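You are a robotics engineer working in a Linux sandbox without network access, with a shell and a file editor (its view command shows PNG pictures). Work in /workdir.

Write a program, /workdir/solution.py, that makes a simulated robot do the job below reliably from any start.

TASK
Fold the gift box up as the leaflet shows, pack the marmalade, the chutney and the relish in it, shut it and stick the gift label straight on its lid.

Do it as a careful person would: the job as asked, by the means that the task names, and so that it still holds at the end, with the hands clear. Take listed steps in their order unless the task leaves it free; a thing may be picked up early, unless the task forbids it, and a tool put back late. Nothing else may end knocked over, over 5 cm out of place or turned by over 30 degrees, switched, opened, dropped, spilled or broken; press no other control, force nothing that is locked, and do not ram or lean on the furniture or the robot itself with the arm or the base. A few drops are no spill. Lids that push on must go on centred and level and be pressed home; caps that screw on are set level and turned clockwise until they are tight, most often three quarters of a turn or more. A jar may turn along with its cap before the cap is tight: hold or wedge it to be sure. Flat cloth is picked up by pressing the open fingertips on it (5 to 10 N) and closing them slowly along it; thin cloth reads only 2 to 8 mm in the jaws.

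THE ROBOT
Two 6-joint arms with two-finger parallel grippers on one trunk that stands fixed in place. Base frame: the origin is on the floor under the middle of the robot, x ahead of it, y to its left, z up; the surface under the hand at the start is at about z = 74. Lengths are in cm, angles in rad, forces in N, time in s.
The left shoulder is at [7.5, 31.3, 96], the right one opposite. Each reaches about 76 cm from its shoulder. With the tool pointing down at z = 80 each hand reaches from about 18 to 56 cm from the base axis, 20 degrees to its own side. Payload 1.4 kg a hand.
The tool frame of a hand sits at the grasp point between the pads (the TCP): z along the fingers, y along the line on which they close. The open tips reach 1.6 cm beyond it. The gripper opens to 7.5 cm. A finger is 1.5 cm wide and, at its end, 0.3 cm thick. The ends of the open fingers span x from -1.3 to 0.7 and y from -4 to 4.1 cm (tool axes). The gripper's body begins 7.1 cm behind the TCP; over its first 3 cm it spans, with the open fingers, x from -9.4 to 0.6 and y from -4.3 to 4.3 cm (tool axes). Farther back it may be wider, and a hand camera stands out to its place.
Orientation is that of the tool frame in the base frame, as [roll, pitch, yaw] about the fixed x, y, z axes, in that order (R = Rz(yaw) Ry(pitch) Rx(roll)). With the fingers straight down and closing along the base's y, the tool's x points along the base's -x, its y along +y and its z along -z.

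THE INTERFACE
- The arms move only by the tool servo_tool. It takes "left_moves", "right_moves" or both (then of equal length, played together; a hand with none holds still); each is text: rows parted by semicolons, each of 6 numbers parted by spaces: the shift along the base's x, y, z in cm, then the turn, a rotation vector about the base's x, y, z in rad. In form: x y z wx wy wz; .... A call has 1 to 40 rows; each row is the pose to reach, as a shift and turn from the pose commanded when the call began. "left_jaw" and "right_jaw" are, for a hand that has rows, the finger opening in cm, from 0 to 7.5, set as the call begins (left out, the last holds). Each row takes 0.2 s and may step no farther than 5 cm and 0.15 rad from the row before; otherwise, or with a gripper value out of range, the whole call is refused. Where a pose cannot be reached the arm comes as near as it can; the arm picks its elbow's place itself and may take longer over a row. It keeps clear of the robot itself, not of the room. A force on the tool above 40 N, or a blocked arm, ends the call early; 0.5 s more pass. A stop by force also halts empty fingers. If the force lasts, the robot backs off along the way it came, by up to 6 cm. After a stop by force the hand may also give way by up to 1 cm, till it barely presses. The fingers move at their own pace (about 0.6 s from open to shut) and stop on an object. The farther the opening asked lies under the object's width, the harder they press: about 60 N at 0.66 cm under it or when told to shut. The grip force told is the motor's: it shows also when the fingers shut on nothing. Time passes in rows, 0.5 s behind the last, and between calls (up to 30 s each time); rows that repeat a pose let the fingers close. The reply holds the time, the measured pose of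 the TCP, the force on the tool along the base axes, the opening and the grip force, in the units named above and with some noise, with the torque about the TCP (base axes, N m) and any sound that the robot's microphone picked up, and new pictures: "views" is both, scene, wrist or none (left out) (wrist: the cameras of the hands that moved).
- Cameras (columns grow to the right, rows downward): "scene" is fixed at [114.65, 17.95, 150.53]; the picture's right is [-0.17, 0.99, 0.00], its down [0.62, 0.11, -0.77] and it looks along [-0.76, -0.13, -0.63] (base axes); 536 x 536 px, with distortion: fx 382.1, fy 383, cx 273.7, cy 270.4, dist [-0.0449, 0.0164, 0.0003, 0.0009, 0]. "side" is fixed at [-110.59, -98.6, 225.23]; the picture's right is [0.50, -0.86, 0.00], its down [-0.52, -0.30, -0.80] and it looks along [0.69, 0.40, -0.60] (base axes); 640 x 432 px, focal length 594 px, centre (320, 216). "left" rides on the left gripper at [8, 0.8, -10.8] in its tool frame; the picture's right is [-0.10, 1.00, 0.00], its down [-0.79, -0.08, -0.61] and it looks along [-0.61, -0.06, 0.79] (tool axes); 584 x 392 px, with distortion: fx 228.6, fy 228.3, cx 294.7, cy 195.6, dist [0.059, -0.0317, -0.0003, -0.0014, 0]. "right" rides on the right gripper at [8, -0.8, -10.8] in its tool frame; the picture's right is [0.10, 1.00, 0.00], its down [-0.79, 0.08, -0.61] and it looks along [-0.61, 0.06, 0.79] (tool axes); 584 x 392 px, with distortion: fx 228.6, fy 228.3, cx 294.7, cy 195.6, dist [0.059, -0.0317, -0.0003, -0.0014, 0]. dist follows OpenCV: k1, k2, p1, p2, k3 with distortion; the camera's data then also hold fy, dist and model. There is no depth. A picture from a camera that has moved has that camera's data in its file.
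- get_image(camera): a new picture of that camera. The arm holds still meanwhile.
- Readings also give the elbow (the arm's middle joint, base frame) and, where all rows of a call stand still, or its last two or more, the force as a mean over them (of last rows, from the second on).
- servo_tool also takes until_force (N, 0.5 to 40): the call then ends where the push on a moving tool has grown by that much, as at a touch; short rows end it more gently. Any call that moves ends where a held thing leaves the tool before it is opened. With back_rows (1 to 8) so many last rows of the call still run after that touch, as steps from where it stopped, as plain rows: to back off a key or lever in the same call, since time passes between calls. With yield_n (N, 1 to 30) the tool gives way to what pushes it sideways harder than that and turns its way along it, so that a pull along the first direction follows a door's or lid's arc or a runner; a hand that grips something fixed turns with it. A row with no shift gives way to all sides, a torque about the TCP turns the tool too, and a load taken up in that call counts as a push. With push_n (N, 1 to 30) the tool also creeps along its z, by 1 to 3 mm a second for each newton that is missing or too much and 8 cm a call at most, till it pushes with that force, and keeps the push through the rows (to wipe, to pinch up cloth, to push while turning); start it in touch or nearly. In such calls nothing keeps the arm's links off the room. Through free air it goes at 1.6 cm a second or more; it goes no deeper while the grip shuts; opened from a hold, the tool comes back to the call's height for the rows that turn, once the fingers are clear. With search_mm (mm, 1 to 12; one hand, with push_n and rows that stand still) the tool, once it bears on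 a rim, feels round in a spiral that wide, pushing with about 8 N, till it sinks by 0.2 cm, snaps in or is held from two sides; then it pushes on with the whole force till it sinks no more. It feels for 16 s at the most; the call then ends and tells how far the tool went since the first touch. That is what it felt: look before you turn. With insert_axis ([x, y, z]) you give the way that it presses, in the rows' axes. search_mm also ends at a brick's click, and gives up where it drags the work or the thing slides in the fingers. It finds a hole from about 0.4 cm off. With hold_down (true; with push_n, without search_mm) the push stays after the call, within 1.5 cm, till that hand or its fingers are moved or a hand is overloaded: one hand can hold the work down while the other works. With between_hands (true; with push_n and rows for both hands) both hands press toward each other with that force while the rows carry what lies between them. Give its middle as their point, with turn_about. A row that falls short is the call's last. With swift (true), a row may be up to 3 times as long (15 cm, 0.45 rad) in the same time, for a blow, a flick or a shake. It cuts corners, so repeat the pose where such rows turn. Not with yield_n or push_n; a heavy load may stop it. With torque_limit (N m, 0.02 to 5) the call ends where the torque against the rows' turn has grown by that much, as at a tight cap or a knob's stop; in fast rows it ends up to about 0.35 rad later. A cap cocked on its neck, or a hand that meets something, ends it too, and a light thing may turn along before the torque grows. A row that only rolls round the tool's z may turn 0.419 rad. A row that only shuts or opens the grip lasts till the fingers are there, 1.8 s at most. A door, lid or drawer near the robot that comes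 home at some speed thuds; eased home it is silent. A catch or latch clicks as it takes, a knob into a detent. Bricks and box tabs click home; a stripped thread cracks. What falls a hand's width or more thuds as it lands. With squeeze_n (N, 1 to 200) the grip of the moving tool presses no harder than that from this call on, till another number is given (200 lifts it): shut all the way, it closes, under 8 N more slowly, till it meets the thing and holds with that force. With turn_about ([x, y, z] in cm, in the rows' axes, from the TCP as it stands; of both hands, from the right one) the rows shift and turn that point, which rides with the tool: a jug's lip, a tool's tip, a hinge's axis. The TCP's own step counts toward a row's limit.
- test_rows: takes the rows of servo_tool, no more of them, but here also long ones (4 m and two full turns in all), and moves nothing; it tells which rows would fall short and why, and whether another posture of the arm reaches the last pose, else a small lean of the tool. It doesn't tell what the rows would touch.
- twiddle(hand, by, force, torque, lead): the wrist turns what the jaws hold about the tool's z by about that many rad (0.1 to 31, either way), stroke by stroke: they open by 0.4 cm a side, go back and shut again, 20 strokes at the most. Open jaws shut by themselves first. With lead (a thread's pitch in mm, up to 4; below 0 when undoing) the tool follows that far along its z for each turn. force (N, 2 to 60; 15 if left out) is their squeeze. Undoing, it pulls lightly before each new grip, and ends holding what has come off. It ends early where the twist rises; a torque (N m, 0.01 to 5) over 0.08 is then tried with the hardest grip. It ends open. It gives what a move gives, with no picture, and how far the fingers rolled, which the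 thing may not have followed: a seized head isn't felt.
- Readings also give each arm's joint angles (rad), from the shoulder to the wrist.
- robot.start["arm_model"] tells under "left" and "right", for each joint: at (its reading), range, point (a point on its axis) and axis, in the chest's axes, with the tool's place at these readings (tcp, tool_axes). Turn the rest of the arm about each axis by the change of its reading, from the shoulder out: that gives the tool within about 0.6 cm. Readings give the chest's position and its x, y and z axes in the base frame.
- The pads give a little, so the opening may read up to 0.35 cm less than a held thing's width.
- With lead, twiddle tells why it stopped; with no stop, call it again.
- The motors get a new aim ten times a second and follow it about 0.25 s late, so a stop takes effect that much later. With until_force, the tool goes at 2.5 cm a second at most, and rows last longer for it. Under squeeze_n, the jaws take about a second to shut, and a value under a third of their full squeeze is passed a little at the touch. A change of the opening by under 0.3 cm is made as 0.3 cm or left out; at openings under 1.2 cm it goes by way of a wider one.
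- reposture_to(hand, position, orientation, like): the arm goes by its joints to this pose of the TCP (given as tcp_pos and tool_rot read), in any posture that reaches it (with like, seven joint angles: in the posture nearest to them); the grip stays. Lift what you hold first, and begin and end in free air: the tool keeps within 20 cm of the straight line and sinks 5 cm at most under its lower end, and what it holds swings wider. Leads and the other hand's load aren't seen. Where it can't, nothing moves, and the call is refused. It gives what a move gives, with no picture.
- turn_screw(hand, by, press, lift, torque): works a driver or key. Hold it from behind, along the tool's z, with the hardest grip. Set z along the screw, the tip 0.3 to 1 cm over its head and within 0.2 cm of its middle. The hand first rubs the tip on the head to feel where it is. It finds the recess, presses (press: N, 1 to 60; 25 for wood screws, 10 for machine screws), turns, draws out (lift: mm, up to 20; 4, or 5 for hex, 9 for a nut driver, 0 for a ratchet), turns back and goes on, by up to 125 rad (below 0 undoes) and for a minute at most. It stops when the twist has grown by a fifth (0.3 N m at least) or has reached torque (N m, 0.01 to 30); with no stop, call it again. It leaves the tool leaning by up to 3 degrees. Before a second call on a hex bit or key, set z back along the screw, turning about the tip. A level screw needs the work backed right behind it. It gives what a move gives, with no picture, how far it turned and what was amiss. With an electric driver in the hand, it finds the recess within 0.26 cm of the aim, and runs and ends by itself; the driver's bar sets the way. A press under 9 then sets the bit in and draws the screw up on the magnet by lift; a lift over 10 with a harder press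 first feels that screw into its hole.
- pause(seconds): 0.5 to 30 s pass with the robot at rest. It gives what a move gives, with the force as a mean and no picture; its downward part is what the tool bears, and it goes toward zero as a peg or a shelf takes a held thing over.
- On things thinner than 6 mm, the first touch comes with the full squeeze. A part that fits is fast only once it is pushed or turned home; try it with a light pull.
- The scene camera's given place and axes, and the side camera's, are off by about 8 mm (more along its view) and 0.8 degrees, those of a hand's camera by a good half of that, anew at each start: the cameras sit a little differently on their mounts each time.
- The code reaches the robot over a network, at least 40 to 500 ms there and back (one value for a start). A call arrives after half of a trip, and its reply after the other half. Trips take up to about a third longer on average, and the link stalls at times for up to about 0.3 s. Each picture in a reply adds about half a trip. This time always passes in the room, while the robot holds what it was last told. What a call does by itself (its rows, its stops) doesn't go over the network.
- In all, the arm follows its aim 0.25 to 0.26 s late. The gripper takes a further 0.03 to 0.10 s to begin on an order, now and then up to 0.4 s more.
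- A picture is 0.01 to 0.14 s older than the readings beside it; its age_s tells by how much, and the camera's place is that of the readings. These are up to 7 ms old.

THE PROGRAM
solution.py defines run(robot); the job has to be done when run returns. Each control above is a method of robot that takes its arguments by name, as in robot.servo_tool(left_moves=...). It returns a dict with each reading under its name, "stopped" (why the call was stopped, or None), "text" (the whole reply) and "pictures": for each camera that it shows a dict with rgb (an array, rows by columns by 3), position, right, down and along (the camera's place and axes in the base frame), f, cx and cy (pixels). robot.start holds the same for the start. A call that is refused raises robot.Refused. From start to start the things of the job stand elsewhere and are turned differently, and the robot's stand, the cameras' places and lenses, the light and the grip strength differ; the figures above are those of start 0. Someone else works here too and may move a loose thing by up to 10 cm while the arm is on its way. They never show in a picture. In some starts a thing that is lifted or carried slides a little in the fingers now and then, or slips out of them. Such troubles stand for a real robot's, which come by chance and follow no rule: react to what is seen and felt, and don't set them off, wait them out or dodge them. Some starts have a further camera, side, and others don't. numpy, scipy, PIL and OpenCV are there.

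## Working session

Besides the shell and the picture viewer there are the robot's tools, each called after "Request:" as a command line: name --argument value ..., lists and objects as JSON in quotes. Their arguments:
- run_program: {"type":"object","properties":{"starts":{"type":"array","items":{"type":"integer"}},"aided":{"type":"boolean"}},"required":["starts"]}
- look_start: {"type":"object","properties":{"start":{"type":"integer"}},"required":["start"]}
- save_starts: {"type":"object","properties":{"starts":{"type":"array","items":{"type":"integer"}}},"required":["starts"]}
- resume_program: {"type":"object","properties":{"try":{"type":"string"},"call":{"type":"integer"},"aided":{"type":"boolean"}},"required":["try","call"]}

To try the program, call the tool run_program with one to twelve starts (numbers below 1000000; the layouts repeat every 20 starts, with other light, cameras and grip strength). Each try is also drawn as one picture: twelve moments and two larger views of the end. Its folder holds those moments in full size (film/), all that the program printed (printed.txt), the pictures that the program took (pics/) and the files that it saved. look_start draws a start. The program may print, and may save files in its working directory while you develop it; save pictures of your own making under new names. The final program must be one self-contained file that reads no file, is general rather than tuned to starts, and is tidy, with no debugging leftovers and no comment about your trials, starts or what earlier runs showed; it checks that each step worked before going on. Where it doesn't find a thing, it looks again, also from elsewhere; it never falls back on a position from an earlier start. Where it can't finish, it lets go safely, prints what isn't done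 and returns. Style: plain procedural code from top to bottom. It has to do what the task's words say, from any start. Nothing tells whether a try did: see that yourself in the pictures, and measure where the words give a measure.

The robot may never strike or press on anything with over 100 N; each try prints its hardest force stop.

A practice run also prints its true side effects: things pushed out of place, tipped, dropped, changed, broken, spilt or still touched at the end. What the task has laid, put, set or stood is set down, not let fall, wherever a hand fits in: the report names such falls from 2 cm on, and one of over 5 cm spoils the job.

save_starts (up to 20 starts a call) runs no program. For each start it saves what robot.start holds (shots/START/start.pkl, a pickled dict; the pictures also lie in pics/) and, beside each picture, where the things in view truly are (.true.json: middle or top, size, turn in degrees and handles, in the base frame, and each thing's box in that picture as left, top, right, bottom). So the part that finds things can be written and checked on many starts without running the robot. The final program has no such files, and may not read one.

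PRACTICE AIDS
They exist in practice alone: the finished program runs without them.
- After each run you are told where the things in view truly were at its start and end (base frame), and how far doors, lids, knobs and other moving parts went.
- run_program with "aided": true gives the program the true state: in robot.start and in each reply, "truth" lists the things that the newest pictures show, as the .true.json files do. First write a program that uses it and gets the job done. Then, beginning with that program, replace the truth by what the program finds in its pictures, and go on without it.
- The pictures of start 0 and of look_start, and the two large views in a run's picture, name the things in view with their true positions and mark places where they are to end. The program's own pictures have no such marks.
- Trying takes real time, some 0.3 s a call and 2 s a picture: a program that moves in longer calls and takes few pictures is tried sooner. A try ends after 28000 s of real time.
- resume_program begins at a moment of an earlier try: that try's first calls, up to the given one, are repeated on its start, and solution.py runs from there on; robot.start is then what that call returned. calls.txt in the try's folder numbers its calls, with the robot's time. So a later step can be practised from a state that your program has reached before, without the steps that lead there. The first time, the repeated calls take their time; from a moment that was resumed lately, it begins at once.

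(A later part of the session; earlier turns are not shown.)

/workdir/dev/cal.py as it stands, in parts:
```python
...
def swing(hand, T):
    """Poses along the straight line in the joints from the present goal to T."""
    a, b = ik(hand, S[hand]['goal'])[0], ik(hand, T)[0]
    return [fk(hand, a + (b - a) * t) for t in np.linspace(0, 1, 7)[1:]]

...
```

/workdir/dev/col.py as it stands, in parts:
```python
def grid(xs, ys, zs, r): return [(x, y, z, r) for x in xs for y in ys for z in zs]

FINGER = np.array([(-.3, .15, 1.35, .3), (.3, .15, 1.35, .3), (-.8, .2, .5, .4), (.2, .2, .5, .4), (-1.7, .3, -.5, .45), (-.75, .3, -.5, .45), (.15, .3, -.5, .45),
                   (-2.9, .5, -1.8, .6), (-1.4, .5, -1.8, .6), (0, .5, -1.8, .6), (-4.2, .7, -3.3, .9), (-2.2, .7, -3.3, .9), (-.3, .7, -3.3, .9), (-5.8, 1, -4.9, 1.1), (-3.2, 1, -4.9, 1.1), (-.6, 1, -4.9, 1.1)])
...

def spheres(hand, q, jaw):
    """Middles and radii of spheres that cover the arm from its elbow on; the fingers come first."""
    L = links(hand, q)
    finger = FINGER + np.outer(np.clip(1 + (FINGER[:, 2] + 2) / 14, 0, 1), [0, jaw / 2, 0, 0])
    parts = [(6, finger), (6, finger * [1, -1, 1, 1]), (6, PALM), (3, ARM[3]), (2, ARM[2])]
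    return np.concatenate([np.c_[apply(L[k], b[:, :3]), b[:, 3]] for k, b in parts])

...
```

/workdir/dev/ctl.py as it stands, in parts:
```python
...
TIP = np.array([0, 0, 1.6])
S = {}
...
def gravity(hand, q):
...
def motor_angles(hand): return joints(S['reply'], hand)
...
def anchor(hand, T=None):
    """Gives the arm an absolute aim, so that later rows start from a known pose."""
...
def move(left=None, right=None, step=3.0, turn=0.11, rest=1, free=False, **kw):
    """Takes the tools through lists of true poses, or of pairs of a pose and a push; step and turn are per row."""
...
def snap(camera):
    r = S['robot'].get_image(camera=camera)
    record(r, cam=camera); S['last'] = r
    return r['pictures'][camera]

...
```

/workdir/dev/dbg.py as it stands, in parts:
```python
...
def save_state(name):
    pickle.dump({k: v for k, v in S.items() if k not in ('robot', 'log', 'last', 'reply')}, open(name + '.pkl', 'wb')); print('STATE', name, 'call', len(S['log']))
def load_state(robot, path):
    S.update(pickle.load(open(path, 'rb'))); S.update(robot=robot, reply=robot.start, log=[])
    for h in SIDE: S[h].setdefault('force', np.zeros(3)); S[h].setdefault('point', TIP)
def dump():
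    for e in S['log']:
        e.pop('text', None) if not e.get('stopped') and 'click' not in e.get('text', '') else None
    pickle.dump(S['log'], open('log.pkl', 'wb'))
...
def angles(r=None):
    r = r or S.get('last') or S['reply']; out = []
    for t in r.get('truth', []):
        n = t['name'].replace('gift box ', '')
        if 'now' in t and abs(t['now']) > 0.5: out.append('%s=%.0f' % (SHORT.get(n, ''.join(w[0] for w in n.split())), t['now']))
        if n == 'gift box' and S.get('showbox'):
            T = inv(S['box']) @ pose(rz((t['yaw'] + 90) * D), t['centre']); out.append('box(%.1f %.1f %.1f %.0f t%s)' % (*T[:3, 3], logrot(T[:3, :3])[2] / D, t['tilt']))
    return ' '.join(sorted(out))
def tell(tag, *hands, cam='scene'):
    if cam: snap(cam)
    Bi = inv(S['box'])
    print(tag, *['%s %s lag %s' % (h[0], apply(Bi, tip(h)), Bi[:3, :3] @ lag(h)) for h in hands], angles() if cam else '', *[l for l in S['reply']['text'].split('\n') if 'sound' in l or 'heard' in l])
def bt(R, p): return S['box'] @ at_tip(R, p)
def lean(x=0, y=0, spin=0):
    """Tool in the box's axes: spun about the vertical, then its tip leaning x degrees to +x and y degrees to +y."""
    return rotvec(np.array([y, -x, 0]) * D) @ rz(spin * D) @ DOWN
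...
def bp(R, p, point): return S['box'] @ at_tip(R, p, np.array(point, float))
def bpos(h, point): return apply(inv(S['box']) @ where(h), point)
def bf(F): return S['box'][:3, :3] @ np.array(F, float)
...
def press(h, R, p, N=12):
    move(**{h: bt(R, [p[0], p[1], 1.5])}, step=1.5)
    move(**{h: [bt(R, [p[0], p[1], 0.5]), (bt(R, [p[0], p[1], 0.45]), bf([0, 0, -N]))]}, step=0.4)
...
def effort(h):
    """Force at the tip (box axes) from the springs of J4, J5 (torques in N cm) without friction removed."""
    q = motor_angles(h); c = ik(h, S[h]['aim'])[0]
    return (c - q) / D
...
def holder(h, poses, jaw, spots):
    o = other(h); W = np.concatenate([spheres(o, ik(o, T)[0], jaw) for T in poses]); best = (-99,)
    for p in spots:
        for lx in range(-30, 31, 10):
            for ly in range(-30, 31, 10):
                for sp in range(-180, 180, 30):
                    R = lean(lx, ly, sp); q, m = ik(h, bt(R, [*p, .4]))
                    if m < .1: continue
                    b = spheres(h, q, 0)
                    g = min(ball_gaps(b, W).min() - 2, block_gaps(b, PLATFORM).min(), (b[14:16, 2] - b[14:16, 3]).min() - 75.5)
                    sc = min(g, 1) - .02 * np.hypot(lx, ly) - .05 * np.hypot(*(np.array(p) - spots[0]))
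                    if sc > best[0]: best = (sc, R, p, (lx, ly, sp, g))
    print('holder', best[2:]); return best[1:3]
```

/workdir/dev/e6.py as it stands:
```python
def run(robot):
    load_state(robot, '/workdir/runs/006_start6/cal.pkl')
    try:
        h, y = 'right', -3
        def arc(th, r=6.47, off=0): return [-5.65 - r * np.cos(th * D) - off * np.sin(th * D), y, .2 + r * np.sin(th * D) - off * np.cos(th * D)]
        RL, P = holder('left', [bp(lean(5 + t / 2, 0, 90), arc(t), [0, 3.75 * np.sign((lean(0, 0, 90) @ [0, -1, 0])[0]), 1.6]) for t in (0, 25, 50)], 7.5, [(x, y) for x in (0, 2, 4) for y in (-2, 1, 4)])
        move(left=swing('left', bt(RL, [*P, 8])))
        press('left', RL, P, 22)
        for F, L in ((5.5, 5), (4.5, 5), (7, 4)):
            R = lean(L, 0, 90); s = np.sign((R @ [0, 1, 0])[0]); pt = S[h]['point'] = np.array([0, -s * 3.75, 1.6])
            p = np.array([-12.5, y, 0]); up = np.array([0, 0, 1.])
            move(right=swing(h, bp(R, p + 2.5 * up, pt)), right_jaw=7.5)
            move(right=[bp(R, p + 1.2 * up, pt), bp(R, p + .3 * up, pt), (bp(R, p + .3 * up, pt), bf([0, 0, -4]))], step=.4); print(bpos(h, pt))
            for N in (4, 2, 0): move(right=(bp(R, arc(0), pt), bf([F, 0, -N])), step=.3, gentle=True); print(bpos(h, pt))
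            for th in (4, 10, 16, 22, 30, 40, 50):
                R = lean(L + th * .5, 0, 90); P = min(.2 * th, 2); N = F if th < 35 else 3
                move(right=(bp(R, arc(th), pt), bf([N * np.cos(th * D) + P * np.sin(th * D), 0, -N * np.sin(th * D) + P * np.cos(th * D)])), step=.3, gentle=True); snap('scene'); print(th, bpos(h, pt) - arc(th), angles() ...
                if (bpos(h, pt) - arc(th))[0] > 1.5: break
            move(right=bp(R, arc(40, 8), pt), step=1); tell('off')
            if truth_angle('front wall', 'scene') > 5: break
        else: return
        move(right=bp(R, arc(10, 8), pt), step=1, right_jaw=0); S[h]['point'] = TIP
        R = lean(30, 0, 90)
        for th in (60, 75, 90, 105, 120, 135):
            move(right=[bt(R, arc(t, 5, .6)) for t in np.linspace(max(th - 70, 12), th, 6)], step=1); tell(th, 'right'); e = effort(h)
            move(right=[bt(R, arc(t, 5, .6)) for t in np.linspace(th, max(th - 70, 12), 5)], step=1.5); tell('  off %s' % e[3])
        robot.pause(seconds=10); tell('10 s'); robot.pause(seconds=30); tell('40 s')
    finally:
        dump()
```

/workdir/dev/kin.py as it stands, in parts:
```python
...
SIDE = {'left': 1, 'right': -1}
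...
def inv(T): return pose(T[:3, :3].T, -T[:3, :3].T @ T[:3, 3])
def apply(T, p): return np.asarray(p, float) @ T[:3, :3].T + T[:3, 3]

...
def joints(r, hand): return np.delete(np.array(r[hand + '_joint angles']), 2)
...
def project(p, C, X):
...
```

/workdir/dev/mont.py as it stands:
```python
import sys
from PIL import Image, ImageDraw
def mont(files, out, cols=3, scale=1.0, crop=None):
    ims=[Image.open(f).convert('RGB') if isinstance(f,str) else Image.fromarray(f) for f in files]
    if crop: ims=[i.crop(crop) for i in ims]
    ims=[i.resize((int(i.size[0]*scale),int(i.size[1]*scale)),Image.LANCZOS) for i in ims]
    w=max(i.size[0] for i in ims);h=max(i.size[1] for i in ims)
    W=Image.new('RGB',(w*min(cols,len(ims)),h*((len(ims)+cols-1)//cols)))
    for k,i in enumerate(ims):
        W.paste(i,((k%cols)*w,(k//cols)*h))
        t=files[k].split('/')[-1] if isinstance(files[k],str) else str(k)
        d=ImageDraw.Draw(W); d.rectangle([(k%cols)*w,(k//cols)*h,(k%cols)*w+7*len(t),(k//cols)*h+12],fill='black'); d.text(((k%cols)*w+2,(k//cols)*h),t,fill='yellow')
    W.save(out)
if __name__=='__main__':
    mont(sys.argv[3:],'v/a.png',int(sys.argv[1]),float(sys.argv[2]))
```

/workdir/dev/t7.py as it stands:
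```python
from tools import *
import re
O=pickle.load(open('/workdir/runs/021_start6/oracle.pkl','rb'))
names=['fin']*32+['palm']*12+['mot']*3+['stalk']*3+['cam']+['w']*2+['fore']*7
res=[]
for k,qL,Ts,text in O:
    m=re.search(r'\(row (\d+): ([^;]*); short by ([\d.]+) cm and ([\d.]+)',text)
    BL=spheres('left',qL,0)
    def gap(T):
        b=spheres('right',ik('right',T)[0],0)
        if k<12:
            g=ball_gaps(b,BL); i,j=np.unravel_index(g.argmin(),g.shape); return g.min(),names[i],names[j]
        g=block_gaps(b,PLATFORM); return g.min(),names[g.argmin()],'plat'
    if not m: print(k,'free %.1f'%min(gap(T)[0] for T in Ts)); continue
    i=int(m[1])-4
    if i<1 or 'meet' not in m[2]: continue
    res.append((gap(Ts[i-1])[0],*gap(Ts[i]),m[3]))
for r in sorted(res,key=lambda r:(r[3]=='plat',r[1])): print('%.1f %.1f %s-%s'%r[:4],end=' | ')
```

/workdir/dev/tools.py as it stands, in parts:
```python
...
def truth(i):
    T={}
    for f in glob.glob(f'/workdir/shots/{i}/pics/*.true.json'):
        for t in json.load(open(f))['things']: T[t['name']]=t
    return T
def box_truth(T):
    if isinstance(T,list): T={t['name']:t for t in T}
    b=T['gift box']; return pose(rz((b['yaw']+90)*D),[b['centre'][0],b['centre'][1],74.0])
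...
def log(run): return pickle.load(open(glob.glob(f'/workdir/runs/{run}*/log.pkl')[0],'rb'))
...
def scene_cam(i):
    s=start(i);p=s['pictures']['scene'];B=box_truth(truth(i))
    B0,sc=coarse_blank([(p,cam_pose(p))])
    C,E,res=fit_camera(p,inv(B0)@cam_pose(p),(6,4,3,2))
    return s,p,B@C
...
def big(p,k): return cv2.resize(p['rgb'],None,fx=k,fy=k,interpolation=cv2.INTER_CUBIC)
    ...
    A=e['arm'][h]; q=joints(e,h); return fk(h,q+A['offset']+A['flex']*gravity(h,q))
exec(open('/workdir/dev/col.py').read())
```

View /workdir/runs/022_start6/film.png

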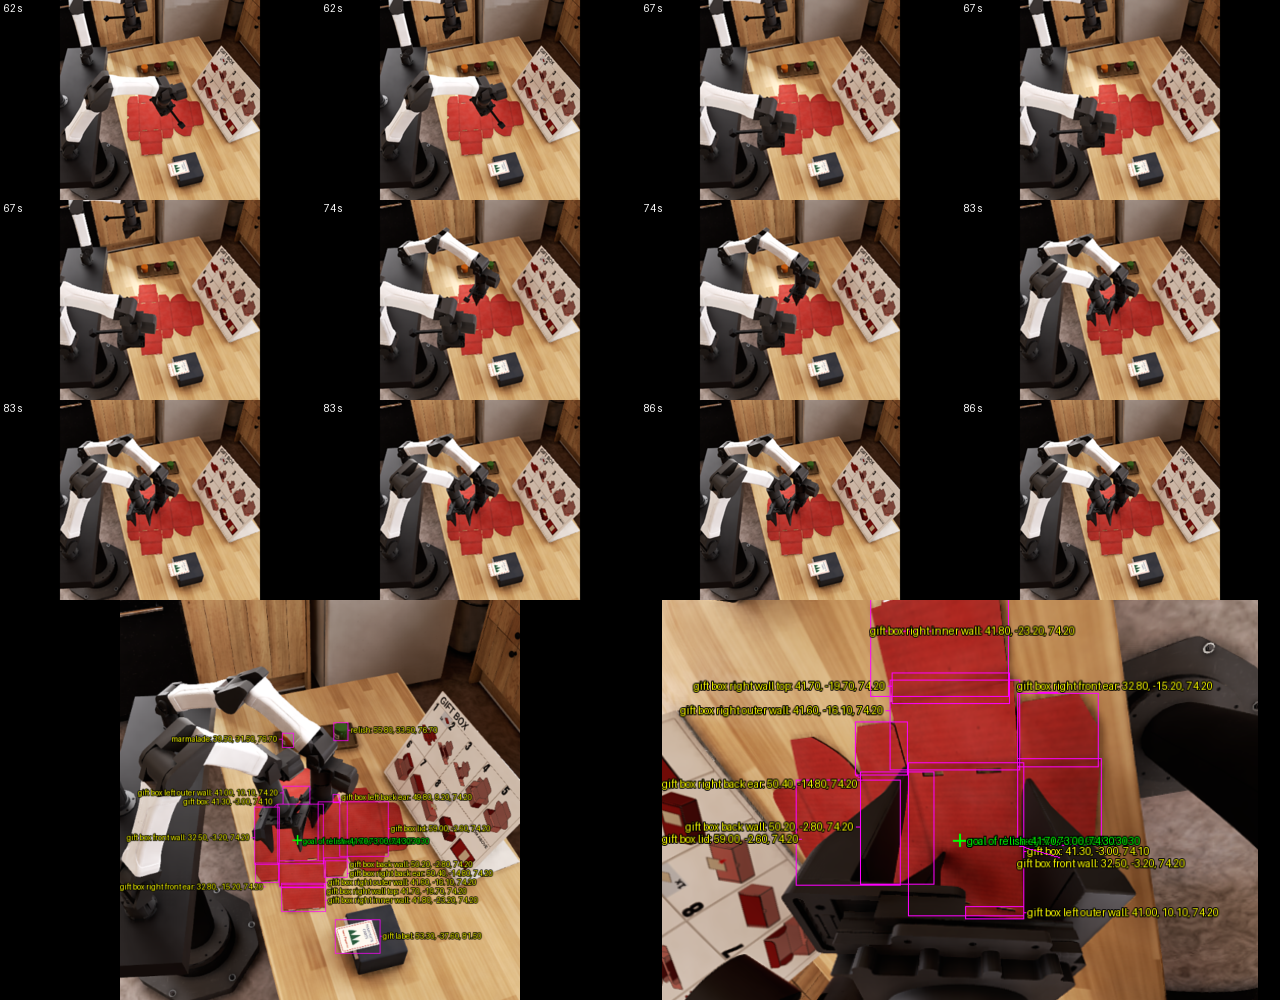

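```bash
cd /workdir; cat > dev/t8.py <<'E'
from tools import *
s,p0,C0=scene_cam(6)
ims=[]
for run,k in (('019',0),('019',3),('018',12),('015',2)):
    L=log(run); last=None; n=0
    for e in L:
        if 'left_joint angles' in e: last=e
        if 'scene' in e['pictures']:
            if n==k: break
            n+=1
    p=e['pictures']['scene']
    C=last['box']@inv(box_truth(truth(6)))@C0
    im=big(p,4); im=(255*(im/255.)**.55).astype(np.uint8); raw=im.copy()
    h='right' if run=='019' else 'left'
    for hh in SIDE:
        A=last['arm'][hh]; q=joints(last,hh); q=q+A['offset']+A['flex']*gravity(hh,q)
        b=spheres(hh,q,last[hh+'_finger_gap']); uv=project(p,C,b[:,:3])*4; z=apply(inv(C),b[:,:3])[:,2]
        for (u,v),r in list(zip(uv,b[:,3]/z*p['f']*4))[32:]: cv2.circle(im,(int(u),int(v)),int(r),(0,255,0) if hh=='left' else (0,255,255),1,cv2.LINE_AA)
        if hh==h: c=uv[45].astype(int)
    if k in (0,12): ims+= [x[max(c[1]-300,0):max(c[1]-300,0)+560,c[0]-300:c[0]+300] for x in (raw,im)]
Image.fromarray(np.vstack([np.hstack(ims[:2]),np.hstack(ims[2:])])).save('/workdir/v/sph.png')
E
cd dev; python3 t8.py
```

```text
(no output)
```

View /workdir/v/sph.png

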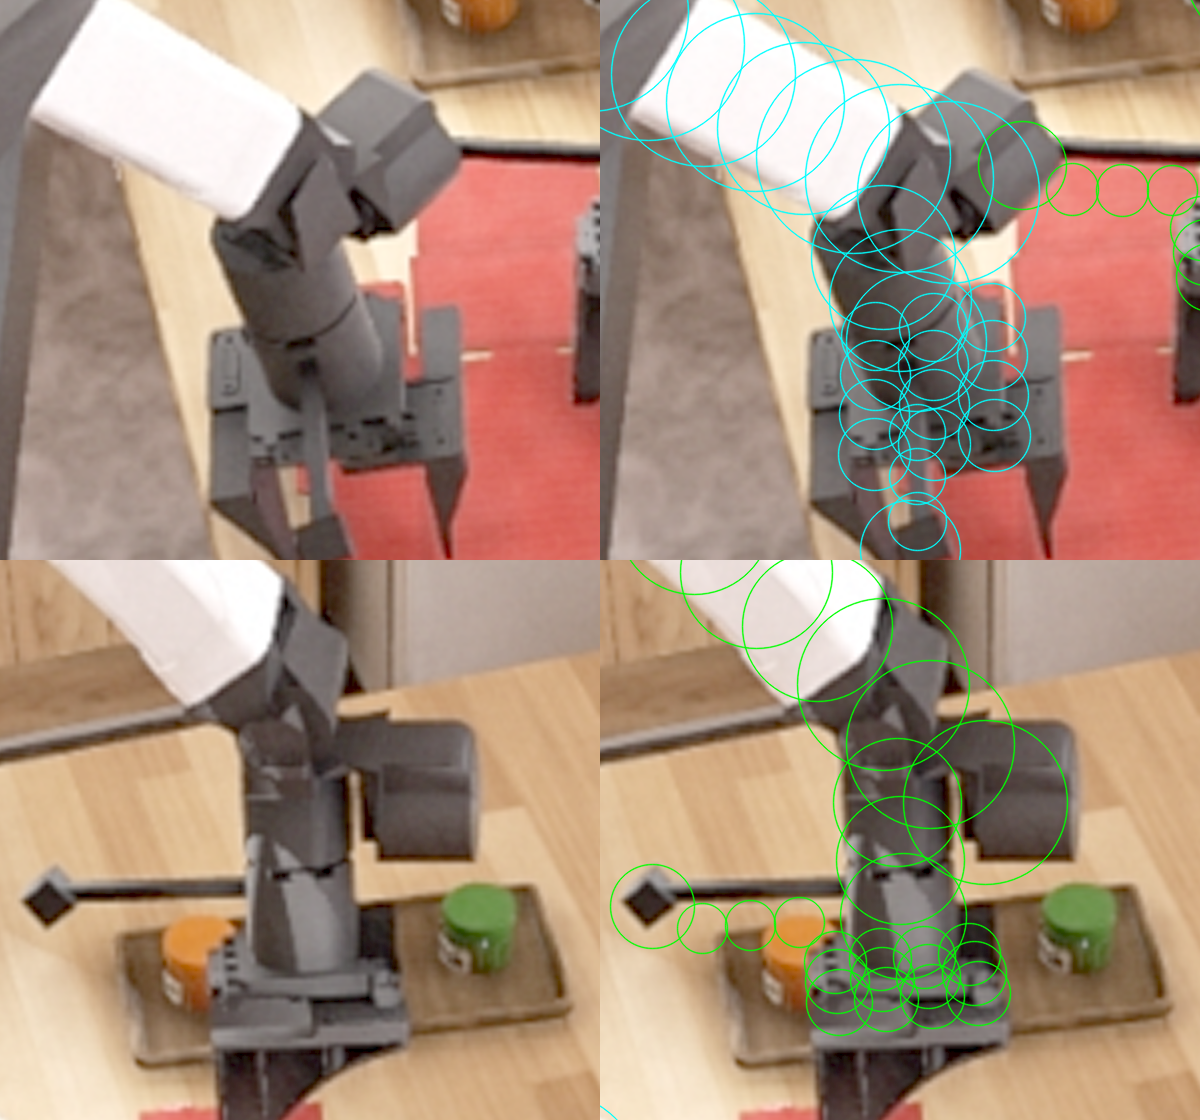

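```bash
cd /workdir; python3 - <<'E'
s=open('dev/col.py').read()
a=s.index('FINGER ='); b=s.index('def spheres')
s=s[:a]+'''FINGER = np.array(grid([-.3, .3], [.15], [1.35], .3) + grid([-1.1, -.4, .25], [.2], [.5], .4) + grid([-2, -1, .1], [.35], [-.6], .5) + grid([-3.1, -1.6, -.1], [.5], [-1.9], .7)
                  + grid([-4.4, -2.4, -.4], [.85], [-3.3], 1) + grid([-6.6, -4.6, -2.6, -.6], [1.25], [-4.9], 1.3) + grid([-8.2, -5.7, -3.2, -.7], [1.4], [-6.4], 1.6))
PALM = np.array(grid([-8, -5.6, -3.2, -.8], [-2.9, 0, 2.9], [-7.4], 1.7) + grid([-4.4], [0], [-10.5, -13.5, -16.6], 3.3) + grid([0, 2, 4, 6], [0], [-12.4], 1.2) + [(8.6, 0, -11.8, 2.1)])
ARM = {2: np.array([(0, 0, 0, 4.2)] + grid([4, 8, 12, 16, 20], [0], [6], 3.8) + [(24.5, 0, 6, 4.2)]), 3: np.array([(3.7, 0, 1, 3.6), (3.2, 0, 6.5, 3.8), (7.4, 0, 6.5, 4.1)])}

'''+s[b:]
s=s.replace("finger = FINGER + np.outer(np.clip(1 + (FINGER[:, 2] + 2) / 14, 0, 1), [0, jaw / 2, 0, 0])","finger = FINGER + [0, jaw / 2, 0, 0]")
open('dev/col.py','w').write(s)
s=open('dev/t7.py').read()
s=s.replace("['fin']*32+['palm']*12+['mot']*3+['stalk']*3+['cam']+['w']*2","['fin']*44+['palm']*12+['mot']*3+['stalk']*4+['cam']+['w']*3").replace("print(k,'free %.1f'%min(gap(T)[0] for T in Ts)); ","")
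s=s.replace("for r in sorted(res,key=lambda r:(r[3]=='plat',r[1])):","for r in [r for r in sorted(res,key=lambda r:(r[3]=='plat',r[1])) if r[1]>-.7]:")
open('dev/t7.py','w').write(s)
E
sed -i 's/(b\[14:16, 2\] - b\[14:16, 3\])/(b[18:22, 2] - b[18:22, 3])/' dev/dbg.py; cd dev; python3 t7.py; cd ..; ./mk dev/e6.py
```

```text
-0.4 -0.7 w-w | 0.1 -0.5 w-mot | 1.2 0.3 w-fore | 1.6 1.1 palm-cam | -0.2 -0.6 fin-plat | 0.0 -0.5 fin-plat | 0.2 -0.5 palm-plat | 1.9 1.3 palm-plat | 
```

Request:
resume_program --try "runs/006_start6" --call 17 --aided true

```text
start 6: the program crashed; ended at 99 s after 9 calls; force stops 0; side effects: jam box is still touched; jam box front is still touched; picture: runs/023_start6/film.png
truly, at the start (base frame, cm): gift box middle [41.3, -3.1, 74.1], turned -89.0 degrees; marmalade middle [39.5, 31.5, 76.7], turned -92.0 degrees; gift box inside top [41.7, -3.0, 74.3], turned -89.0 degrees; chutney middle [47.7, 32.5, 76.7], turned -83.0 degrees; relish middle [55.8, 33.5, 76.7], turned -74.0 degrees; gift label middle [53.3, -37.6, 81.5], turned -80.0 degrees; gift box left inner wall middle [40.9, 17.1, 74.1], turned to 0.0 degrees (shut 90.0, open 0.0); gift box left wall top middle [41.0, 13.6, 74.1], turned to 0.0 degrees (shut 90.0, open 0.0); gift box left front ear middle [32.3, 8.7, 74.1], turned to -0.0 degrees (shut 90.0, open 0.0); gift box left outer wall middle [41.0, 10.0, 74.1], turned to -0.0 degrees (shut 90.0, open 0.0); label feeder middle [57.3, -36.9, 77.7], turned -80.0 degrees; jar tray middle [47.7, 32.5, 74.6], turned -83.0 degrees; gift box right inner wall middle [41.8, -23.3, 74.1], turned to 0.0 degrees (shut 90.0, open 0.0); gift box left back ear middle [49.8, 9.1, 74.1], turned to 0.0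 degrees (shut 90.0, open 0.0); gift box right wall top middle [41.7, -19.7, 74.1], turned to 0.0 degrees (shut 90.0, open 0.0); gift box front wall middle [32.4, -3.3, 74.1], turned to 0.0 degrees (shut 90.0, open 0.0)
truly, at the end (base frame, cm): gift box middle [41.3, -3.1, 74.2], turned -89.0 degrees; marmalade middle [39.5, 31.5, 76.7], turned -92.0 degrees; gift box inside top [41.7, -3.1, 74.3], turned -89.0 degrees; chutney middle [47.7, 32.5, 76.7], turned -83.0 degrees; relish middle [55.8, 33.5, 76.7], turned -74.0 degrees; gift label middle [53.3, -37.6, 81.5], turned -80.0 degrees; gift box front wall middle [32.5, -3.3, 74.2], turned to 1.2 degrees (shut 90.0, open 0.0); gift box back wall middle [50.2, -2.9, 74.1], turned to 0.0 degrees (shut 90.0, open 0.0); gift box right front ear middle [32.8, -15.3, 74.2], turned to -0.0 degrees (shut 90.0, open 0.0); gift box left back ear middle [49.8, 9.1, 74.1], turned to 0.0 degrees (shut 90.0, open 0.0); gift box left outer wall middle [41.0, 10.0, 74.2], turned to 0.0 degrees (shut 90.0, open 0.0); gift box lid middle [59.0, -2.7, 74.1], turned to -0.0 degrees (shut 90.0, open 0.0); gift box right outer wall middle [41.6, -16.2, 74.2], turned to 0.0 degrees (shut 90.0, open 0.0); gift box right back ear middle [50.4, -14.9, 74.1], turned to 0.0 degrees (shut 90.0, open 0.0); gift box left front ear middle [32.3, 8.7, 74.2], turned to 0.0 degrees (shut 90.0, open 0.0); gift box left wall top middle [41.0, 13.6, 74.2], turned to -0.0 degrees (shut 90.0, open 0.0)
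truly, parts that move: gift box left inner wall turns from 90 (shut) to 0 (open) degrees: 0 at the start, 0 to 0 on the way, 0 at the end; gift box left wall top turns from 90 (shut) to 0 (open) degrees: 0 at the start, 0 to 0 on the way, -0 at the end; gift box left front ear turns from 90 (shut) to 0 (open) degrees: -0 at the start, -0 to -0 on the way, 0 at the end; gift box left outer wall turns from 90 (shut) to 0 (open) degrees: -0 at the start, -0 to -0 on the way, 0 at the end; gift box right inner wall turns from 90 (shut) to 0 (open) degrees: 0 at the start, 0 to 0 on the way, 0 at the end; gift box left back ear turns from 90 (shut) to 0 (open) degrees: 0 at the start, 0 to 0 on the way, 0 at the end; gift box right wall top turns from 90 (shut) to 0 (open) degrees: 0 at the start, 0 to 0 on the way, 0 at the end; gift box front wall turns from 90 (shut) to 0 (open) degrees: 0 at the start, 0 to 1.2 on the way, 1.2 at the end
holder ((4, 1), (-10, -10, 60, np.float64(1.3760194247086517)))
[-12.67  -3.     0.28]
[-11.71  -3.13   0.35]
[-11.71  -3.13   0.35]
[-11.73  -3.15   0.39]
STOP None ['right hand out of reach, approached as far as the arm can: row 14 (row 14: the arm would meet the other arm; short by 0.3 cm and 0.0 rad)']
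Traceback (most recent call last):
  File "solution.py", line 513, in run
    move(right=(bp(R, arc(th), pt), bf([N * np.cos(th * D) + P * np.sin(th * D), 0, -N * np.sin(th * D) + P * np.cos(th * D)])), step=.3, gentle=True); snap('scene'); print(th, bpos(h, pt) - arc(th), angles(), effort(h)[3:5])
    ~~~~^^^^^^^^^^^^^^^^^^^^^^^^^^^^^^^^^^^^^^^^^^^^^^^^^^^^^^^^^^^^^^^^^^^^^^^^^^^^^^^^^^^^^^^^^^^^^^^^^^^^^^^^^^^^^^^^^^^^^^^^^^^^^^^^^^^^^^^^^^^^^^
  File "solution.py", line 323, in move
    r = send(aims, **kw)
  File "solution.py", line 306, in send
    raise Trouble('stopped')
<run_path>.Trouble: stopped
```

```bash
cd /workdir
python3 - <<'E'
s=open('/workdir/dev/e6.py').read()
s=s.replace("bp(lean(5 + t / 2, 0, 90), arc(t), [0","bp(lean(5 + t / 2, 0, 90), arc(t) + np.array([d, 0, 0]), [0").replace("for t in (0, 25, 50)]","for t in (0, 25, 50) for d in (0, 4)]").replace("for x in (0, 2, 4) for y in (-2, 1, 4)","for x in (4, 3, 7) for y in (1, 4, 6, 8)")
s=s.replace("h, y = 'right', -3","h, y = 'right', -4").replace("press('left', RL, P, 22)","press('left', RL, P, 26)")
open('/workdir/dev/e6.py','w').write(s)
E
./mk dev/e6.py
```

```text
(no output)
```

Request:
resume_program --try "runs/006_start6" --call 17 --aided true

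```text
start 6: the program crashed; ended at 121 s after 17 calls; force stops 0; side effects: jam box front is still touched; jam box back is still touched; picture: runs/024_start6/film.png
truly, at the start (base frame, cm): gift box middle [41.3, -3.1, 74.1], turned -89.0 degrees; marmalade middle [39.5, 31.5, 76.7], turned -92.0 degrees; gift box inside top [41.7, -3.0, 74.3], turned -89.0 degrees; chutney middle [47.7, 32.5, 76.7], turned -83.0 degrees; relish middle [55.8, 33.5, 76.7], turned -74.0 degrees; gift label middle [53.3, -37.6, 81.5], turned -80.0 degrees; gift box left inner wall middle [40.9, 17.1, 74.1], turned to 0.0 degrees (shut 90.0, open 0.0); gift box left wall top middle [41.0, 13.6, 74.1], turned to 0.0 degrees (shut 90.0, open 0.0); gift box left front ear middle [32.3, 8.7, 74.1], turned to -0.0 degrees (shut 90.0, open 0.0); gift box left outer wall middle [41.0, 10.0, 74.1], turned to -0.0 degrees (shut 90.0, open 0.0); label feeder middle [57.3, -36.9, 77.7], turned -80.0 degrees; jar tray middle [47.7, 32.5, 74.6], turned -83.0 degrees; gift box right inner wall middle [41.8, -23.3, 74.1], turned to 0.0 degrees (shut 90.0, open 0.0); gift box left back ear middle [49.8, 9.1, 74.1], turned to 0.0 degrees (shut 90.0, open 0.0); gift box right wall top middle [41.7, -19.7, 74.1], turned to 0.0 degrees (shut 90.0, open 0.0); gift box front wall middle [32.4, -3.3, 74.1], turned to 0.0 degrees (shut 90.0, open 0.0)
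truly, at the end (base frame, cm): gift box middle [41.8, -3.3, 74.8], turned -87.0 degrees; marmalade middle [39.5, 31.5, 76.7], turned -92.0 degrees; gift box inside top [42.2, -3.2, 74.9], turned -87.0 degrees; chutney middle [47.7, 32.5, 76.7], turned -83.0 degrees; relish middle [55.8, 33.5, 76.7], turned -74.0 degrees; gift label middle [53.3, -37.6, 81.5], turned -80.0 degrees; gift box left back ear middle [49.8, 9.2, 74.1], turned to 0.1 degrees (shut 90.0, open 0.0); gift box front wall middle [33.0, -3.8, 75.8], turned to 2.0 degrees (shut 90.0, open 0.0); gift box right front ear middle [33.8, -15.7, 75.8], turned to -0.0 degrees (shut 90.0, open 0.0); gift box left outer wall middle [41.0, 9.8, 74.8], turned to 1.3 degrees (shut 90.0, open 0.0); gift box back wall middle [50.6, -2.8, 74.2], turned to 6.2 degrees (shut 90.0, open 0.0); gift box left lid wing middle [58.7, 8.8, 74.2], turned to 0.1 degrees (shut 90.0, open 0.0); gift box left wall top middle [40.8, 13.4, 74.9], turned to -0.0 degrees (shut 90.0, open 0.0); gift box right outer wall middle [42.5, -16.3, 74.8], turned to 0.0 degrees (shut 90.0, open 0.0); gift box lid middle [59.4, -2.3, 74.2], turned to 0.0 degrees (shut 90.0, open 0.0); gift box left inner wall middle [40.6, 16.9, 75.0], turned to -0.0 degrees (shut 90.0, open 0.0)
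truly, parts that move: gift box left inner wall turns from 90 (shut) to 0 (open) degrees: 0 at the start, 0 to 0 on the way, -0 at the end; gift box left wall top turns from 90 (shut) to 0 (open) degrees: 0 at the start, 0 to 0 on the way, -0 at the end; gift box left front ear turns from 90 (shut) to 0 (open) degrees: -0 at the start, -0 to -0 on the way, -0 at the end; gift box left outer wall turns from 90 (shut) to 0 (open) degrees: -0 at the start, -0 to 1.3 on the way, 1.3 at the end; gift box right inner wall turns from 90 (shut) to 0 (open) degrees: 0 at the start, 0 to 0 on the way, 0 at the end; gift box left back ear turns from 90 (shut) to 0 (open) degrees: 0 at the start, 0 to 0.1 on the way, 0.1 at the end; gift box right wall top turns from 90 (shut) to 0 (open) degrees: 0 at the start, 0 to 0 on the way, 0 at the end; gift box front wall turns from 90 (shut) to 0 (open) degrees: 0 at the start, 0 to 2 on the way, 2 at the end
holder ((7, 8), (0, -10, -30, np.float64(1.4283804720608386)))
[-12.77  -4.11   0.23]
[-11.71  -4.25   0.33]
[-11.71  -4.25   0.33]
[-11.54  -4.4    0.44]
4 [ 0.65 -0.62  0.03] B=1 [-5.9   3.53]
10 [ 0.72 -0.77  0.1 ] B=3 [-6.56  3.68]
16 [ 0.62 -0.78 -0.02] B=4 F=1 low=1 [-6.59  3.45]
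22 [ 0.47 -0.78 -0.1 ] B=6 F=2 low=1 [-6.62  3.99]
STOP None ['right hand out of reach, approached as far as the arm can: row 6 (row 6: the arm would meet the other arm; short by 0.3 cm and 0.0 rad)']
Traceback (most recent call last):
  File "solution.py", line 513, in run
    move(right=(bp(R, arc(th), pt), bf([N * np.cos(th * D) + P * np.sin(th * D), 0, -N * np.sin(th * D) + P * np.cos(th * D)])), step=.3, gentle=True); snap('scene'); print(th, bpos(h, pt) - arc(th), angles(), effort(h)[3:5])
    ~~~~^^^^^^^^^^^^^^^^^^^^^^^^^^^^^^^^^^^^^^^^^^^^^^^^^^^^^^^^^^^^^^^^^^^^^^^^^^^^^^^^^^^^^^^^^^^^^^^^^^^^^^^^^^^^^^^^^^^^^^^^^^^^^^^^^^^^^^^^^^^^^^
  File "solution.py", line 323, in move
    r = send(aims, **kw)
  File "solution.py", line 306, in send
    raise Trouble('stopped')
<run_path>.Trouble: stopped
```

```bash
cd /workdir; cat > dev/e6.py <<'E'
def run(robot):
    load_state(robot, '/workdir/runs/006_start6/cal.pkl')
    try:
        RR = lean(10, 20, 30)
        move(right=swing('right', bt(RR, [0, -7, 8])))
        press('right', RR, [0, -7], 18)
        h, x, F = 'left', 0, 5
        R = lean(0, -6, 0); pt = S[h]['point'] = np.array([0, 3.75, 1.6]); up = np.array([0, 0, 1.])
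        p = np.array([x, 23.6, 0])
        move(left=swing(h, bp(R, p + 2.5 * up, pt)), left_jaw=7.5)
        move(left=[bp(R, p + 1.2 * up, pt), bp(R, p + .3 * up, pt), (bp(R, p + .3 * up, pt), bf([0, 0, -3]))], step=.4)
        for N in (3, 0): move(left=(bp(R, [x, 23, .1], pt), bf([0, -F, -N])), step=.3, gentle=True)
        for y, z, L, F, Z in ((23, .6, 6, 5, 0), (22.8, 2, 8, 5, 0), (22.4, 3, 12, 5, 0), (21.8, 4, 16, 5, -1), (20.8, 5, 20, 4, -1), (19.5, 6, 25, 3, -1), (18, 6.5, 30, 2, -1), (16.5, 6.5, 30, 1, 0), (15, 6, 30, 0, 0)):
            R = lean(0, -L, 0)
            move(left=(bp(R, [x, y, z], pt), bf([0, -F, Z])), step=.4, gentle=z < 3); snap('scene'); print(z, bpos(h, pt) - [x, y, z], angles(), effort(h)[3:5])
        snap('right')
        move(left=bp(R, [x, 24, 6], pt), step=1); tell('off')
        move(left=bp(R, [x, 23, 2], pt), step=1, left_jaw=0); S[h]['point'] = TIP
        save_state('s1')
        def arc(th, r=5, off=.6): return [x, 9.82 + r * np.cos(th * D) + off * np.sin(th * D), max(.5, .3 + r * np.sin(th * D) - off * np.cos(th * D))]
        R = lean(0, -35, 0)
        move(left=[bt(R, [x, 23, .8]), bt(R, [x, 20, .8]), bt(R, [x, 16, 1.5])], step=1); tell('in', 'left')
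        for th in (45, 60, 75, 90, 105, 120, 135):
            move(left=[bt(R, arc(t)) for t in np.linspace(max(th - 70, 12), th, 6)], step=1); tell(th); e = effort('left')
            move(left=[bt(R, arc(t)) for t in np.linspace(th, max(th - 70, 12), 5)] + ([bt(R, [x, 23, 1])] if th < 70 else []), step=1.5); tell('  off %s' % e[[0, 4]])
        robot.pause(seconds=10); tell('10 s'); robot.pause(seconds=30); tell('40 s')
    finally:
        dump()
E
./mk dev/e6.py
```

```text
(no output)
```

Request:
resume_program --try "runs/006_start6" --call 17 --aided true

```text
start 6: the program ran to its end; ended at 199 s after 63 calls; force stops 0; side effects: jam box is still touched; picture: runs/025_start6/film.png
truly, at the start (base frame, cm): gift box middle [41.3, -3.1, 74.1], turned -89.0 degrees; marmalade middle [39.5, 31.5, 76.7], turned -92.0 degrees; gift box inside top [41.7, -3.0, 74.3], turned -89.0 degrees; chutney middle [47.7, 32.5, 76.7], turned -83.0 degrees; relish middle [55.8, 33.5, 76.7], turned -74.0 degrees; gift label middle [53.3, -37.6, 81.5], turned -80.0 degrees; gift box left inner wall middle [40.9, 17.1, 74.1], turned to 0.0 degrees (shut 90.0, open 0.0); gift box left wall top middle [41.0, 13.6, 74.1], turned to 0.0 degrees (shut 90.0, open 0.0); gift box left front ear middle [32.3, 8.7, 74.1], turned to -0.0 degrees (shut 90.0, open 0.0); gift box left outer wall middle [41.0, 10.0, 74.1], turned to -0.0 degrees (shut 90.0, open 0.0); label feeder middle [57.3, -36.9, 77.7], turned -80.0 degrees; jar tray middle [47.7, 32.5, 74.6], turned -83.0 degrees; gift box right inner wall middle [41.8, -23.3, 74.1], turned to 0.0 degrees (shut 90.0, open 0.0); gift box left back ear middle [49.8, 9.1, 74.1], turned to 0.0 degrees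 (shut 90.0, open 0.0); gift box right wall top middle [41.7, -19.7, 74.1], turned to 0.0 degrees (shut 90.0, open 0.0); gift box front wall middle [32.4, -3.3, 74.1], turned to 0.0 degrees (shut 90.0, open 0.0)
truly, at the end (base frame, cm): gift box middle [41.3, -3.1, 74.1], turned -89.0 degrees; marmalade middle [39.5, 31.5, 76.7], turned -92.0 degrees; gift box inside top [41.7, -3.1, 74.3], turned -89.0 degrees; chutney middle [47.7, 32.5, 76.7], turned -83.0 degrees; relish middle [55.8, 33.5, 76.7], turned -74.0 degrees; gift label middle [53.3, -37.6, 81.5], turned -80.0 degrees; gift box left outer wall middle [41.0, 10.0, 74.1], turned to -0.0 degrees (shut 90.0, open 0.0); gift box right outer wall middle [41.6, -16.2, 74.1], turned to 0.0 degrees (shut 90.0, open 0.0); gift box left wall top middle [41.0, 13.6, 74.3], turned to 25.9 degrees (shut 90.0, open 0.0); gift box left inner wall middle [40.9, 16.8, 75.8], turned to -1.6 degrees (shut 90.0, open 0.0); gift box right wall top middle [41.7, -19.8, 74.1], turned to -0.0 degrees (shut 90.0, open 0.0); gift box right front ear middle [32.8, -15.3, 74.1], turned to 0.0 degrees (shut 90.0, open 0.0); gift box left front ear middle [32.3, 8.7, 74.2], turned to -0.0 degrees (shut 90.0, open 0.0); gift box right back ear middle [50.3, -14.9, 74.1], turned to 0.0 degrees (shut 90.0, open 0.0); gift box left back ear middle [49.8, 9.1, 74.2], turned to -0.0 degrees (shut 90.0, open 0.0); gift box front wall middle [32.4, -3.3, 74.1], turned to 0.0 degrees (shut 90.0, open 0.0)
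truly, parts that move: gift box left inner wall turns from 90 (shut) to 0 (open) degrees: 0 at the start, -3.5 to 14.9 on the way, -1.6 at the end; gift box left wall top turns from 90 (shut) to 0 (open) degrees: 0 at the start, 0 to 93.5 on the way, 25.9 at the end; gift box left front ear turns from 90 (shut) to 0 (open) degrees: -0 at the start, -0 to -0 on the way, -0 at the end; gift box left outer wall turns from 90 (shut) to 0 (open) degrees: -0 at the start, -0 to 4 on the way, -0 at the end; gift box right inner wall turns from 90 (shut) to 0 (open) degrees: 0 at the start, 0 to 0 on the way, -0 at the end; gift box left back ear turns from 90 (shut) to 0 (open) degrees: 0 at the start, 0 to 0 on the way, -0 at the end; gift box right wall top turns from 90 (shut) to 0 (open) degrees: 0 at the start, 0 to 0 on the way, -0 at the end; gift box front wall turns from 90 (shut) to 0 (open) degrees: 0 at the start, 0 to 0 on the way, 0 at the end
0.6 [ 0.02 -0.16 -0.06] low=2 [-1.02 -5.62]
2 [-0.02 -0.01 -0.02] liw=4 low=3 lwt=5 [-1.42 -6.66]
3 [-0.08  0.19 -0.1 ] liw=8 low=4 lwt=8 [-1.24 -7.1 ]
4 [-0.05  0.5  -0.3 ] liw=11 low=4 lwt=12 [-2.13 -7.61]
5 [-0.05  0.39  0.09] liw=15 low=1 lwt=28 [-1.11 -6.38]
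6 [-0.06  0.07  0.31] liw=15 lwt=47 [-2.78 -4.49]
6.5 [-0.04 -0.11  0.56] liw=14 lwt=63 [-2.47 -2.29]
6.5 [ 0.   -0.18  0.77] liw=13 lwt=77 [-2.45  1.04]
6 [ 0.01 -0.53  1.05] liw=12 lwt=94 [-1.96  2.24]
off liw=1 low=1 lwt=46
STATE s1 call 29
in l [ 0.17 15.97  1.48] lag [ 0.17 -0.03 -0.02] liw=-2 lwt=28
45 liw=-2 lwt=28
  off [0.43 1.08] liw=-4 lwt=12
60 liw=-2 lwt=26
  off [0.43 0.83] liw=-3 lwt=12
75 liw=-2 lwt=26
  off [0.51 1.  ] liw=-2 lwt=26
90 liw=-2 lwt=26
  off [0.28 0.7 ] liw=-2 lwt=26
105 liw=-2 lwt=26
  off [0.47 1.02] liw=-2 lwt=26
120 liw=-2 lwt=26
  off [0.34 0.88] liw=-2 lwt=26
135 lwt=26
  off [0.52 1.11] liw=-2 lwt=26
10 s liw=-2 lwt=26
40 s liw=-2 lwt=26
```

```bash
cd /workdir; cat > dev/e6.py <<'E'
def run(robot):
    load_state(robot, '/workdir/runs/025_start6/s1.pkl')
    h, x = 'left', 0
    try:
        pt = S[h]['point'] = np.array([0, 3.75, 1.6])
        R = lean(0, -30, 0)
        anchor('left'); S['right']['want'] = motor_angles('right')
        move(left=bp(R, [x, 22, 9], pt), step=1); tell('off')
        move(left=bp(R, [x, 24, 9], pt), step=1, left_jaw=0); S[h]['point'] = TIP
        def arc(th, r=5.3, off=.6): return [x, 16.33 + r * np.cos(th * D) + off * np.sin(th * D), max(.6, .3 + r * np.sin(th * D) - off * np.cos(th * D))]
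        move(left=[bt(R, [x, 24, 5]), bt(R, [x, 23, 2])], step=1); tell('in')
        for th in (70, 100, 115, 130, 145, 160):
            R = lean(0, -30, 0)
            move(left=[bt(R, arc(t)) for t in np.linspace(max(th - 90, 22), th, 7)], step=1); tell(th); e = effort('left')
            move(left=[bt(R, arc(t)) for t in np.linspace(th, max(th - 90, 22), 6)], step=1.5); tell('  off %s' % e[[0, 4]])
        robot.pause(seconds=10); tell('10 s'); robot.pause(seconds=30); tell('40 s')
        th = 150
        move(left=[bt(R, arc(t)) for t in np.linspace(max(th - 90, 22), th, 7)], step=1); tell(th); robot.pause(seconds=20)
        move(left=[bt(R, arc(t)) for t in np.linspace(th, max(th - 90, 22), 6)], step=1.5); tell('  off after 20 s')
    finally:
        dump()
E
./mk dev/e6.py; sed -n 36,48p runs/025_start6/calls.txt | tr '\n' ';'
```

```text
36 100.8 s get_image;37 102.4 s servo_tool;38 102.5 s get_image;39 104.1 s servo_tool;40 104.2 s get_image;41 105.8 s servo_tool;42 105.9 s get_image;43 106.1 s get_image;44 108.7 s servo_tool;45 108.8 s get_image;46 110.7 s servo_tool;47 114.1 s servo_tool;48 114.1 s get_image;
```

Request:
resume_program --try "runs/025_start6" --call 42 --aided true

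```text
start 6: the program ran to its end; ended at 220 s after 39 calls; force stops 0; side effects: jam box is still touched; picture: runs/026_start6/film.png
truly, at the start (base frame, cm): gift box middle [41.3, -3.1, 74.1], turned -89.0 degrees; marmalade middle [39.5, 31.5, 76.7], turned -92.0 degrees; gift box inside top [41.7, -3.0, 74.3], turned -89.0 degrees; chutney middle [47.7, 32.5, 76.7], turned -83.0 degrees; relish middle [55.8, 33.5, 76.7], turned -74.0 degrees; gift label middle [53.3, -37.6, 81.5], turned -80.0 degrees; gift box left inner wall middle [40.9, 17.1, 74.1], turned to 0.0 degrees (shut 90.0, open 0.0); gift box left wall top middle [41.0, 13.6, 74.1], turned to 0.0 degrees (shut 90.0, open 0.0); gift box left front ear middle [32.3, 8.7, 74.1], turned to -0.0 degrees (shut 90.0, open 0.0); gift box left outer wall middle [41.0, 10.0, 74.1], turned to -0.0 degrees (shut 90.0, open 0.0); label feeder middle [57.3, -36.9, 77.7], turned -80.0 degrees; jar tray middle [47.7, 32.5, 74.6], turned -83.0 degrees; gift box right inner wall middle [41.8, -23.3, 74.1], turned to 0.0 degrees (shut 90.0, open 0.0); gift box left back ear middle [49.8, 9.1, 74.1], turned to 0.0 degrees (shut 90.0, open 0.0); gift box right wall top middle [41.7, -19.7, 74.1], turned to 0.0 degrees (shut 90.0, open 0.0); gift box front wall middle [32.4, -3.3, 74.1], turned to 0.0 degrees (shut 90.0, open 0.0)
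truly, at the end (base frame, cm): gift box middle [41.3, -3.1, 74.1], turned -89.0 degrees; marmalade middle [39.5, 31.5, 76.7], turned -92.0 degrees; gift box inside top [41.7, -3.1, 74.3], turned -89.0 degrees; chutney middle [47.7, 32.5, 76.7], turned -83.0 degrees; relish middle [55.8, 33.5, 76.7], turned -74.0 degrees; gift label middle [53.3, -37.6, 81.5], turned -80.0 degrees; gift box left inner wall middle [41.0, 14.0, 78.0], turned to 1.5 degrees (shut 90.0, open 0.0); gift box right outer wall middle [41.6, -16.2, 74.1], turned to 0.0 degrees (shut 90.0, open 0.0); gift box left wall top middle [41.0, 13.3, 74.5], turned to 76.8 degrees (shut 90.0, open 0.0); gift box left outer wall middle [41.0, 10.0, 74.2], turned to 0.3 degrees (shut 90.0, open 0.0); gift box right wall top middle [41.7, -19.8, 74.1], turned to -0.0 degrees (shut 90.0, open 0.0); gift box right front ear middle [32.8, -15.3, 74.1], turned to 0.0 degrees (shut 90.0, open 0.0); gift box right back ear middle [50.3, -14.9, 74.1], turned to 0.0 degrees (shut 90.0, open 0.0); gift box front wall middle [32.4, -3.3, 74.1], turned to 0.0 degrees (shut 90.0, open 0.0); gift box back wall middle [50.2, -2.9, 74.1], turned to 0.0 degrees (shut 90.0, open 0.0); gift box right inner wall middle [41.8, -23.3, 74.1], turned to -0.0 degrees (shut 90.0, open 0.0)
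truly, parts that move: gift box left inner wall turns from 90 (shut) to 0 (open) degrees: 0 at the start, 0 to 14.9 on the way, 1.5 at the end; gift box left wall top turns from 90 (shut) to 0 (open) degrees: 0 at the start, 0 to 144.5 on the way, 76.8 at the end; gift box left front ear turns from 90 (shut) to 0 (open) degrees: -0 at the start, -0 to -0 on the way, -0 at the end; gift box left outer wall turns from 90 (shut) to 0 (open) degrees: -0 at the start, -0 to 5.4 on the way, 0.3 at the end; gift box right inner wall turns from 90 (shut) to 0 (open) degrees: 0 at the start, 0 to 0 on the way, -0 at the end; gift box left back ear turns from 90 (shut) to 0 (open) degrees: 0 at the start, 0 to 0 on the way, -0 at the end; gift box right wall top turns from 90 (shut) to 0 (open) degrees: 0 at the start, 0 to 0 on the way, -0 at the end; gift box front wall turns from 90 (shut) to 0 (open) degrees: 0 at the start, 0 to 0 on the way, 0 at the end
off liw=1 low=1 lwt=48
in liw=1 low=1 lwt=48
70 liw=2 low=2 lwt=61
  off [0.55 0.79] liw=1 low=1 lwt=48
100 liw=5 low=4 lwt=81
  off [0.78 0.26] liw=1 low=1 lwt=48
115 liw=8 low=5 lwt=94
  off [0.8  0.44] liw=1 low=1 lwt=50
130 liw=8 low=5 lwt=110
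  off [0.86 0.69] liw=1 low=1 lwt=57
145 liw=8 low=3 lwt=127
  off [0.86 0.68] liw=1 low=1 lwt=66
160 liw=8 low=2 lwt=144
  off [0.78 0.46] liw=2 low=1 lwt=75
10 s liw=2 low=1 lwt=75
40 s liw=1 low=1 lwt=75
150 liw=6 low=2 lwt=135
  off after 20 s liw=2 lwt=77
```

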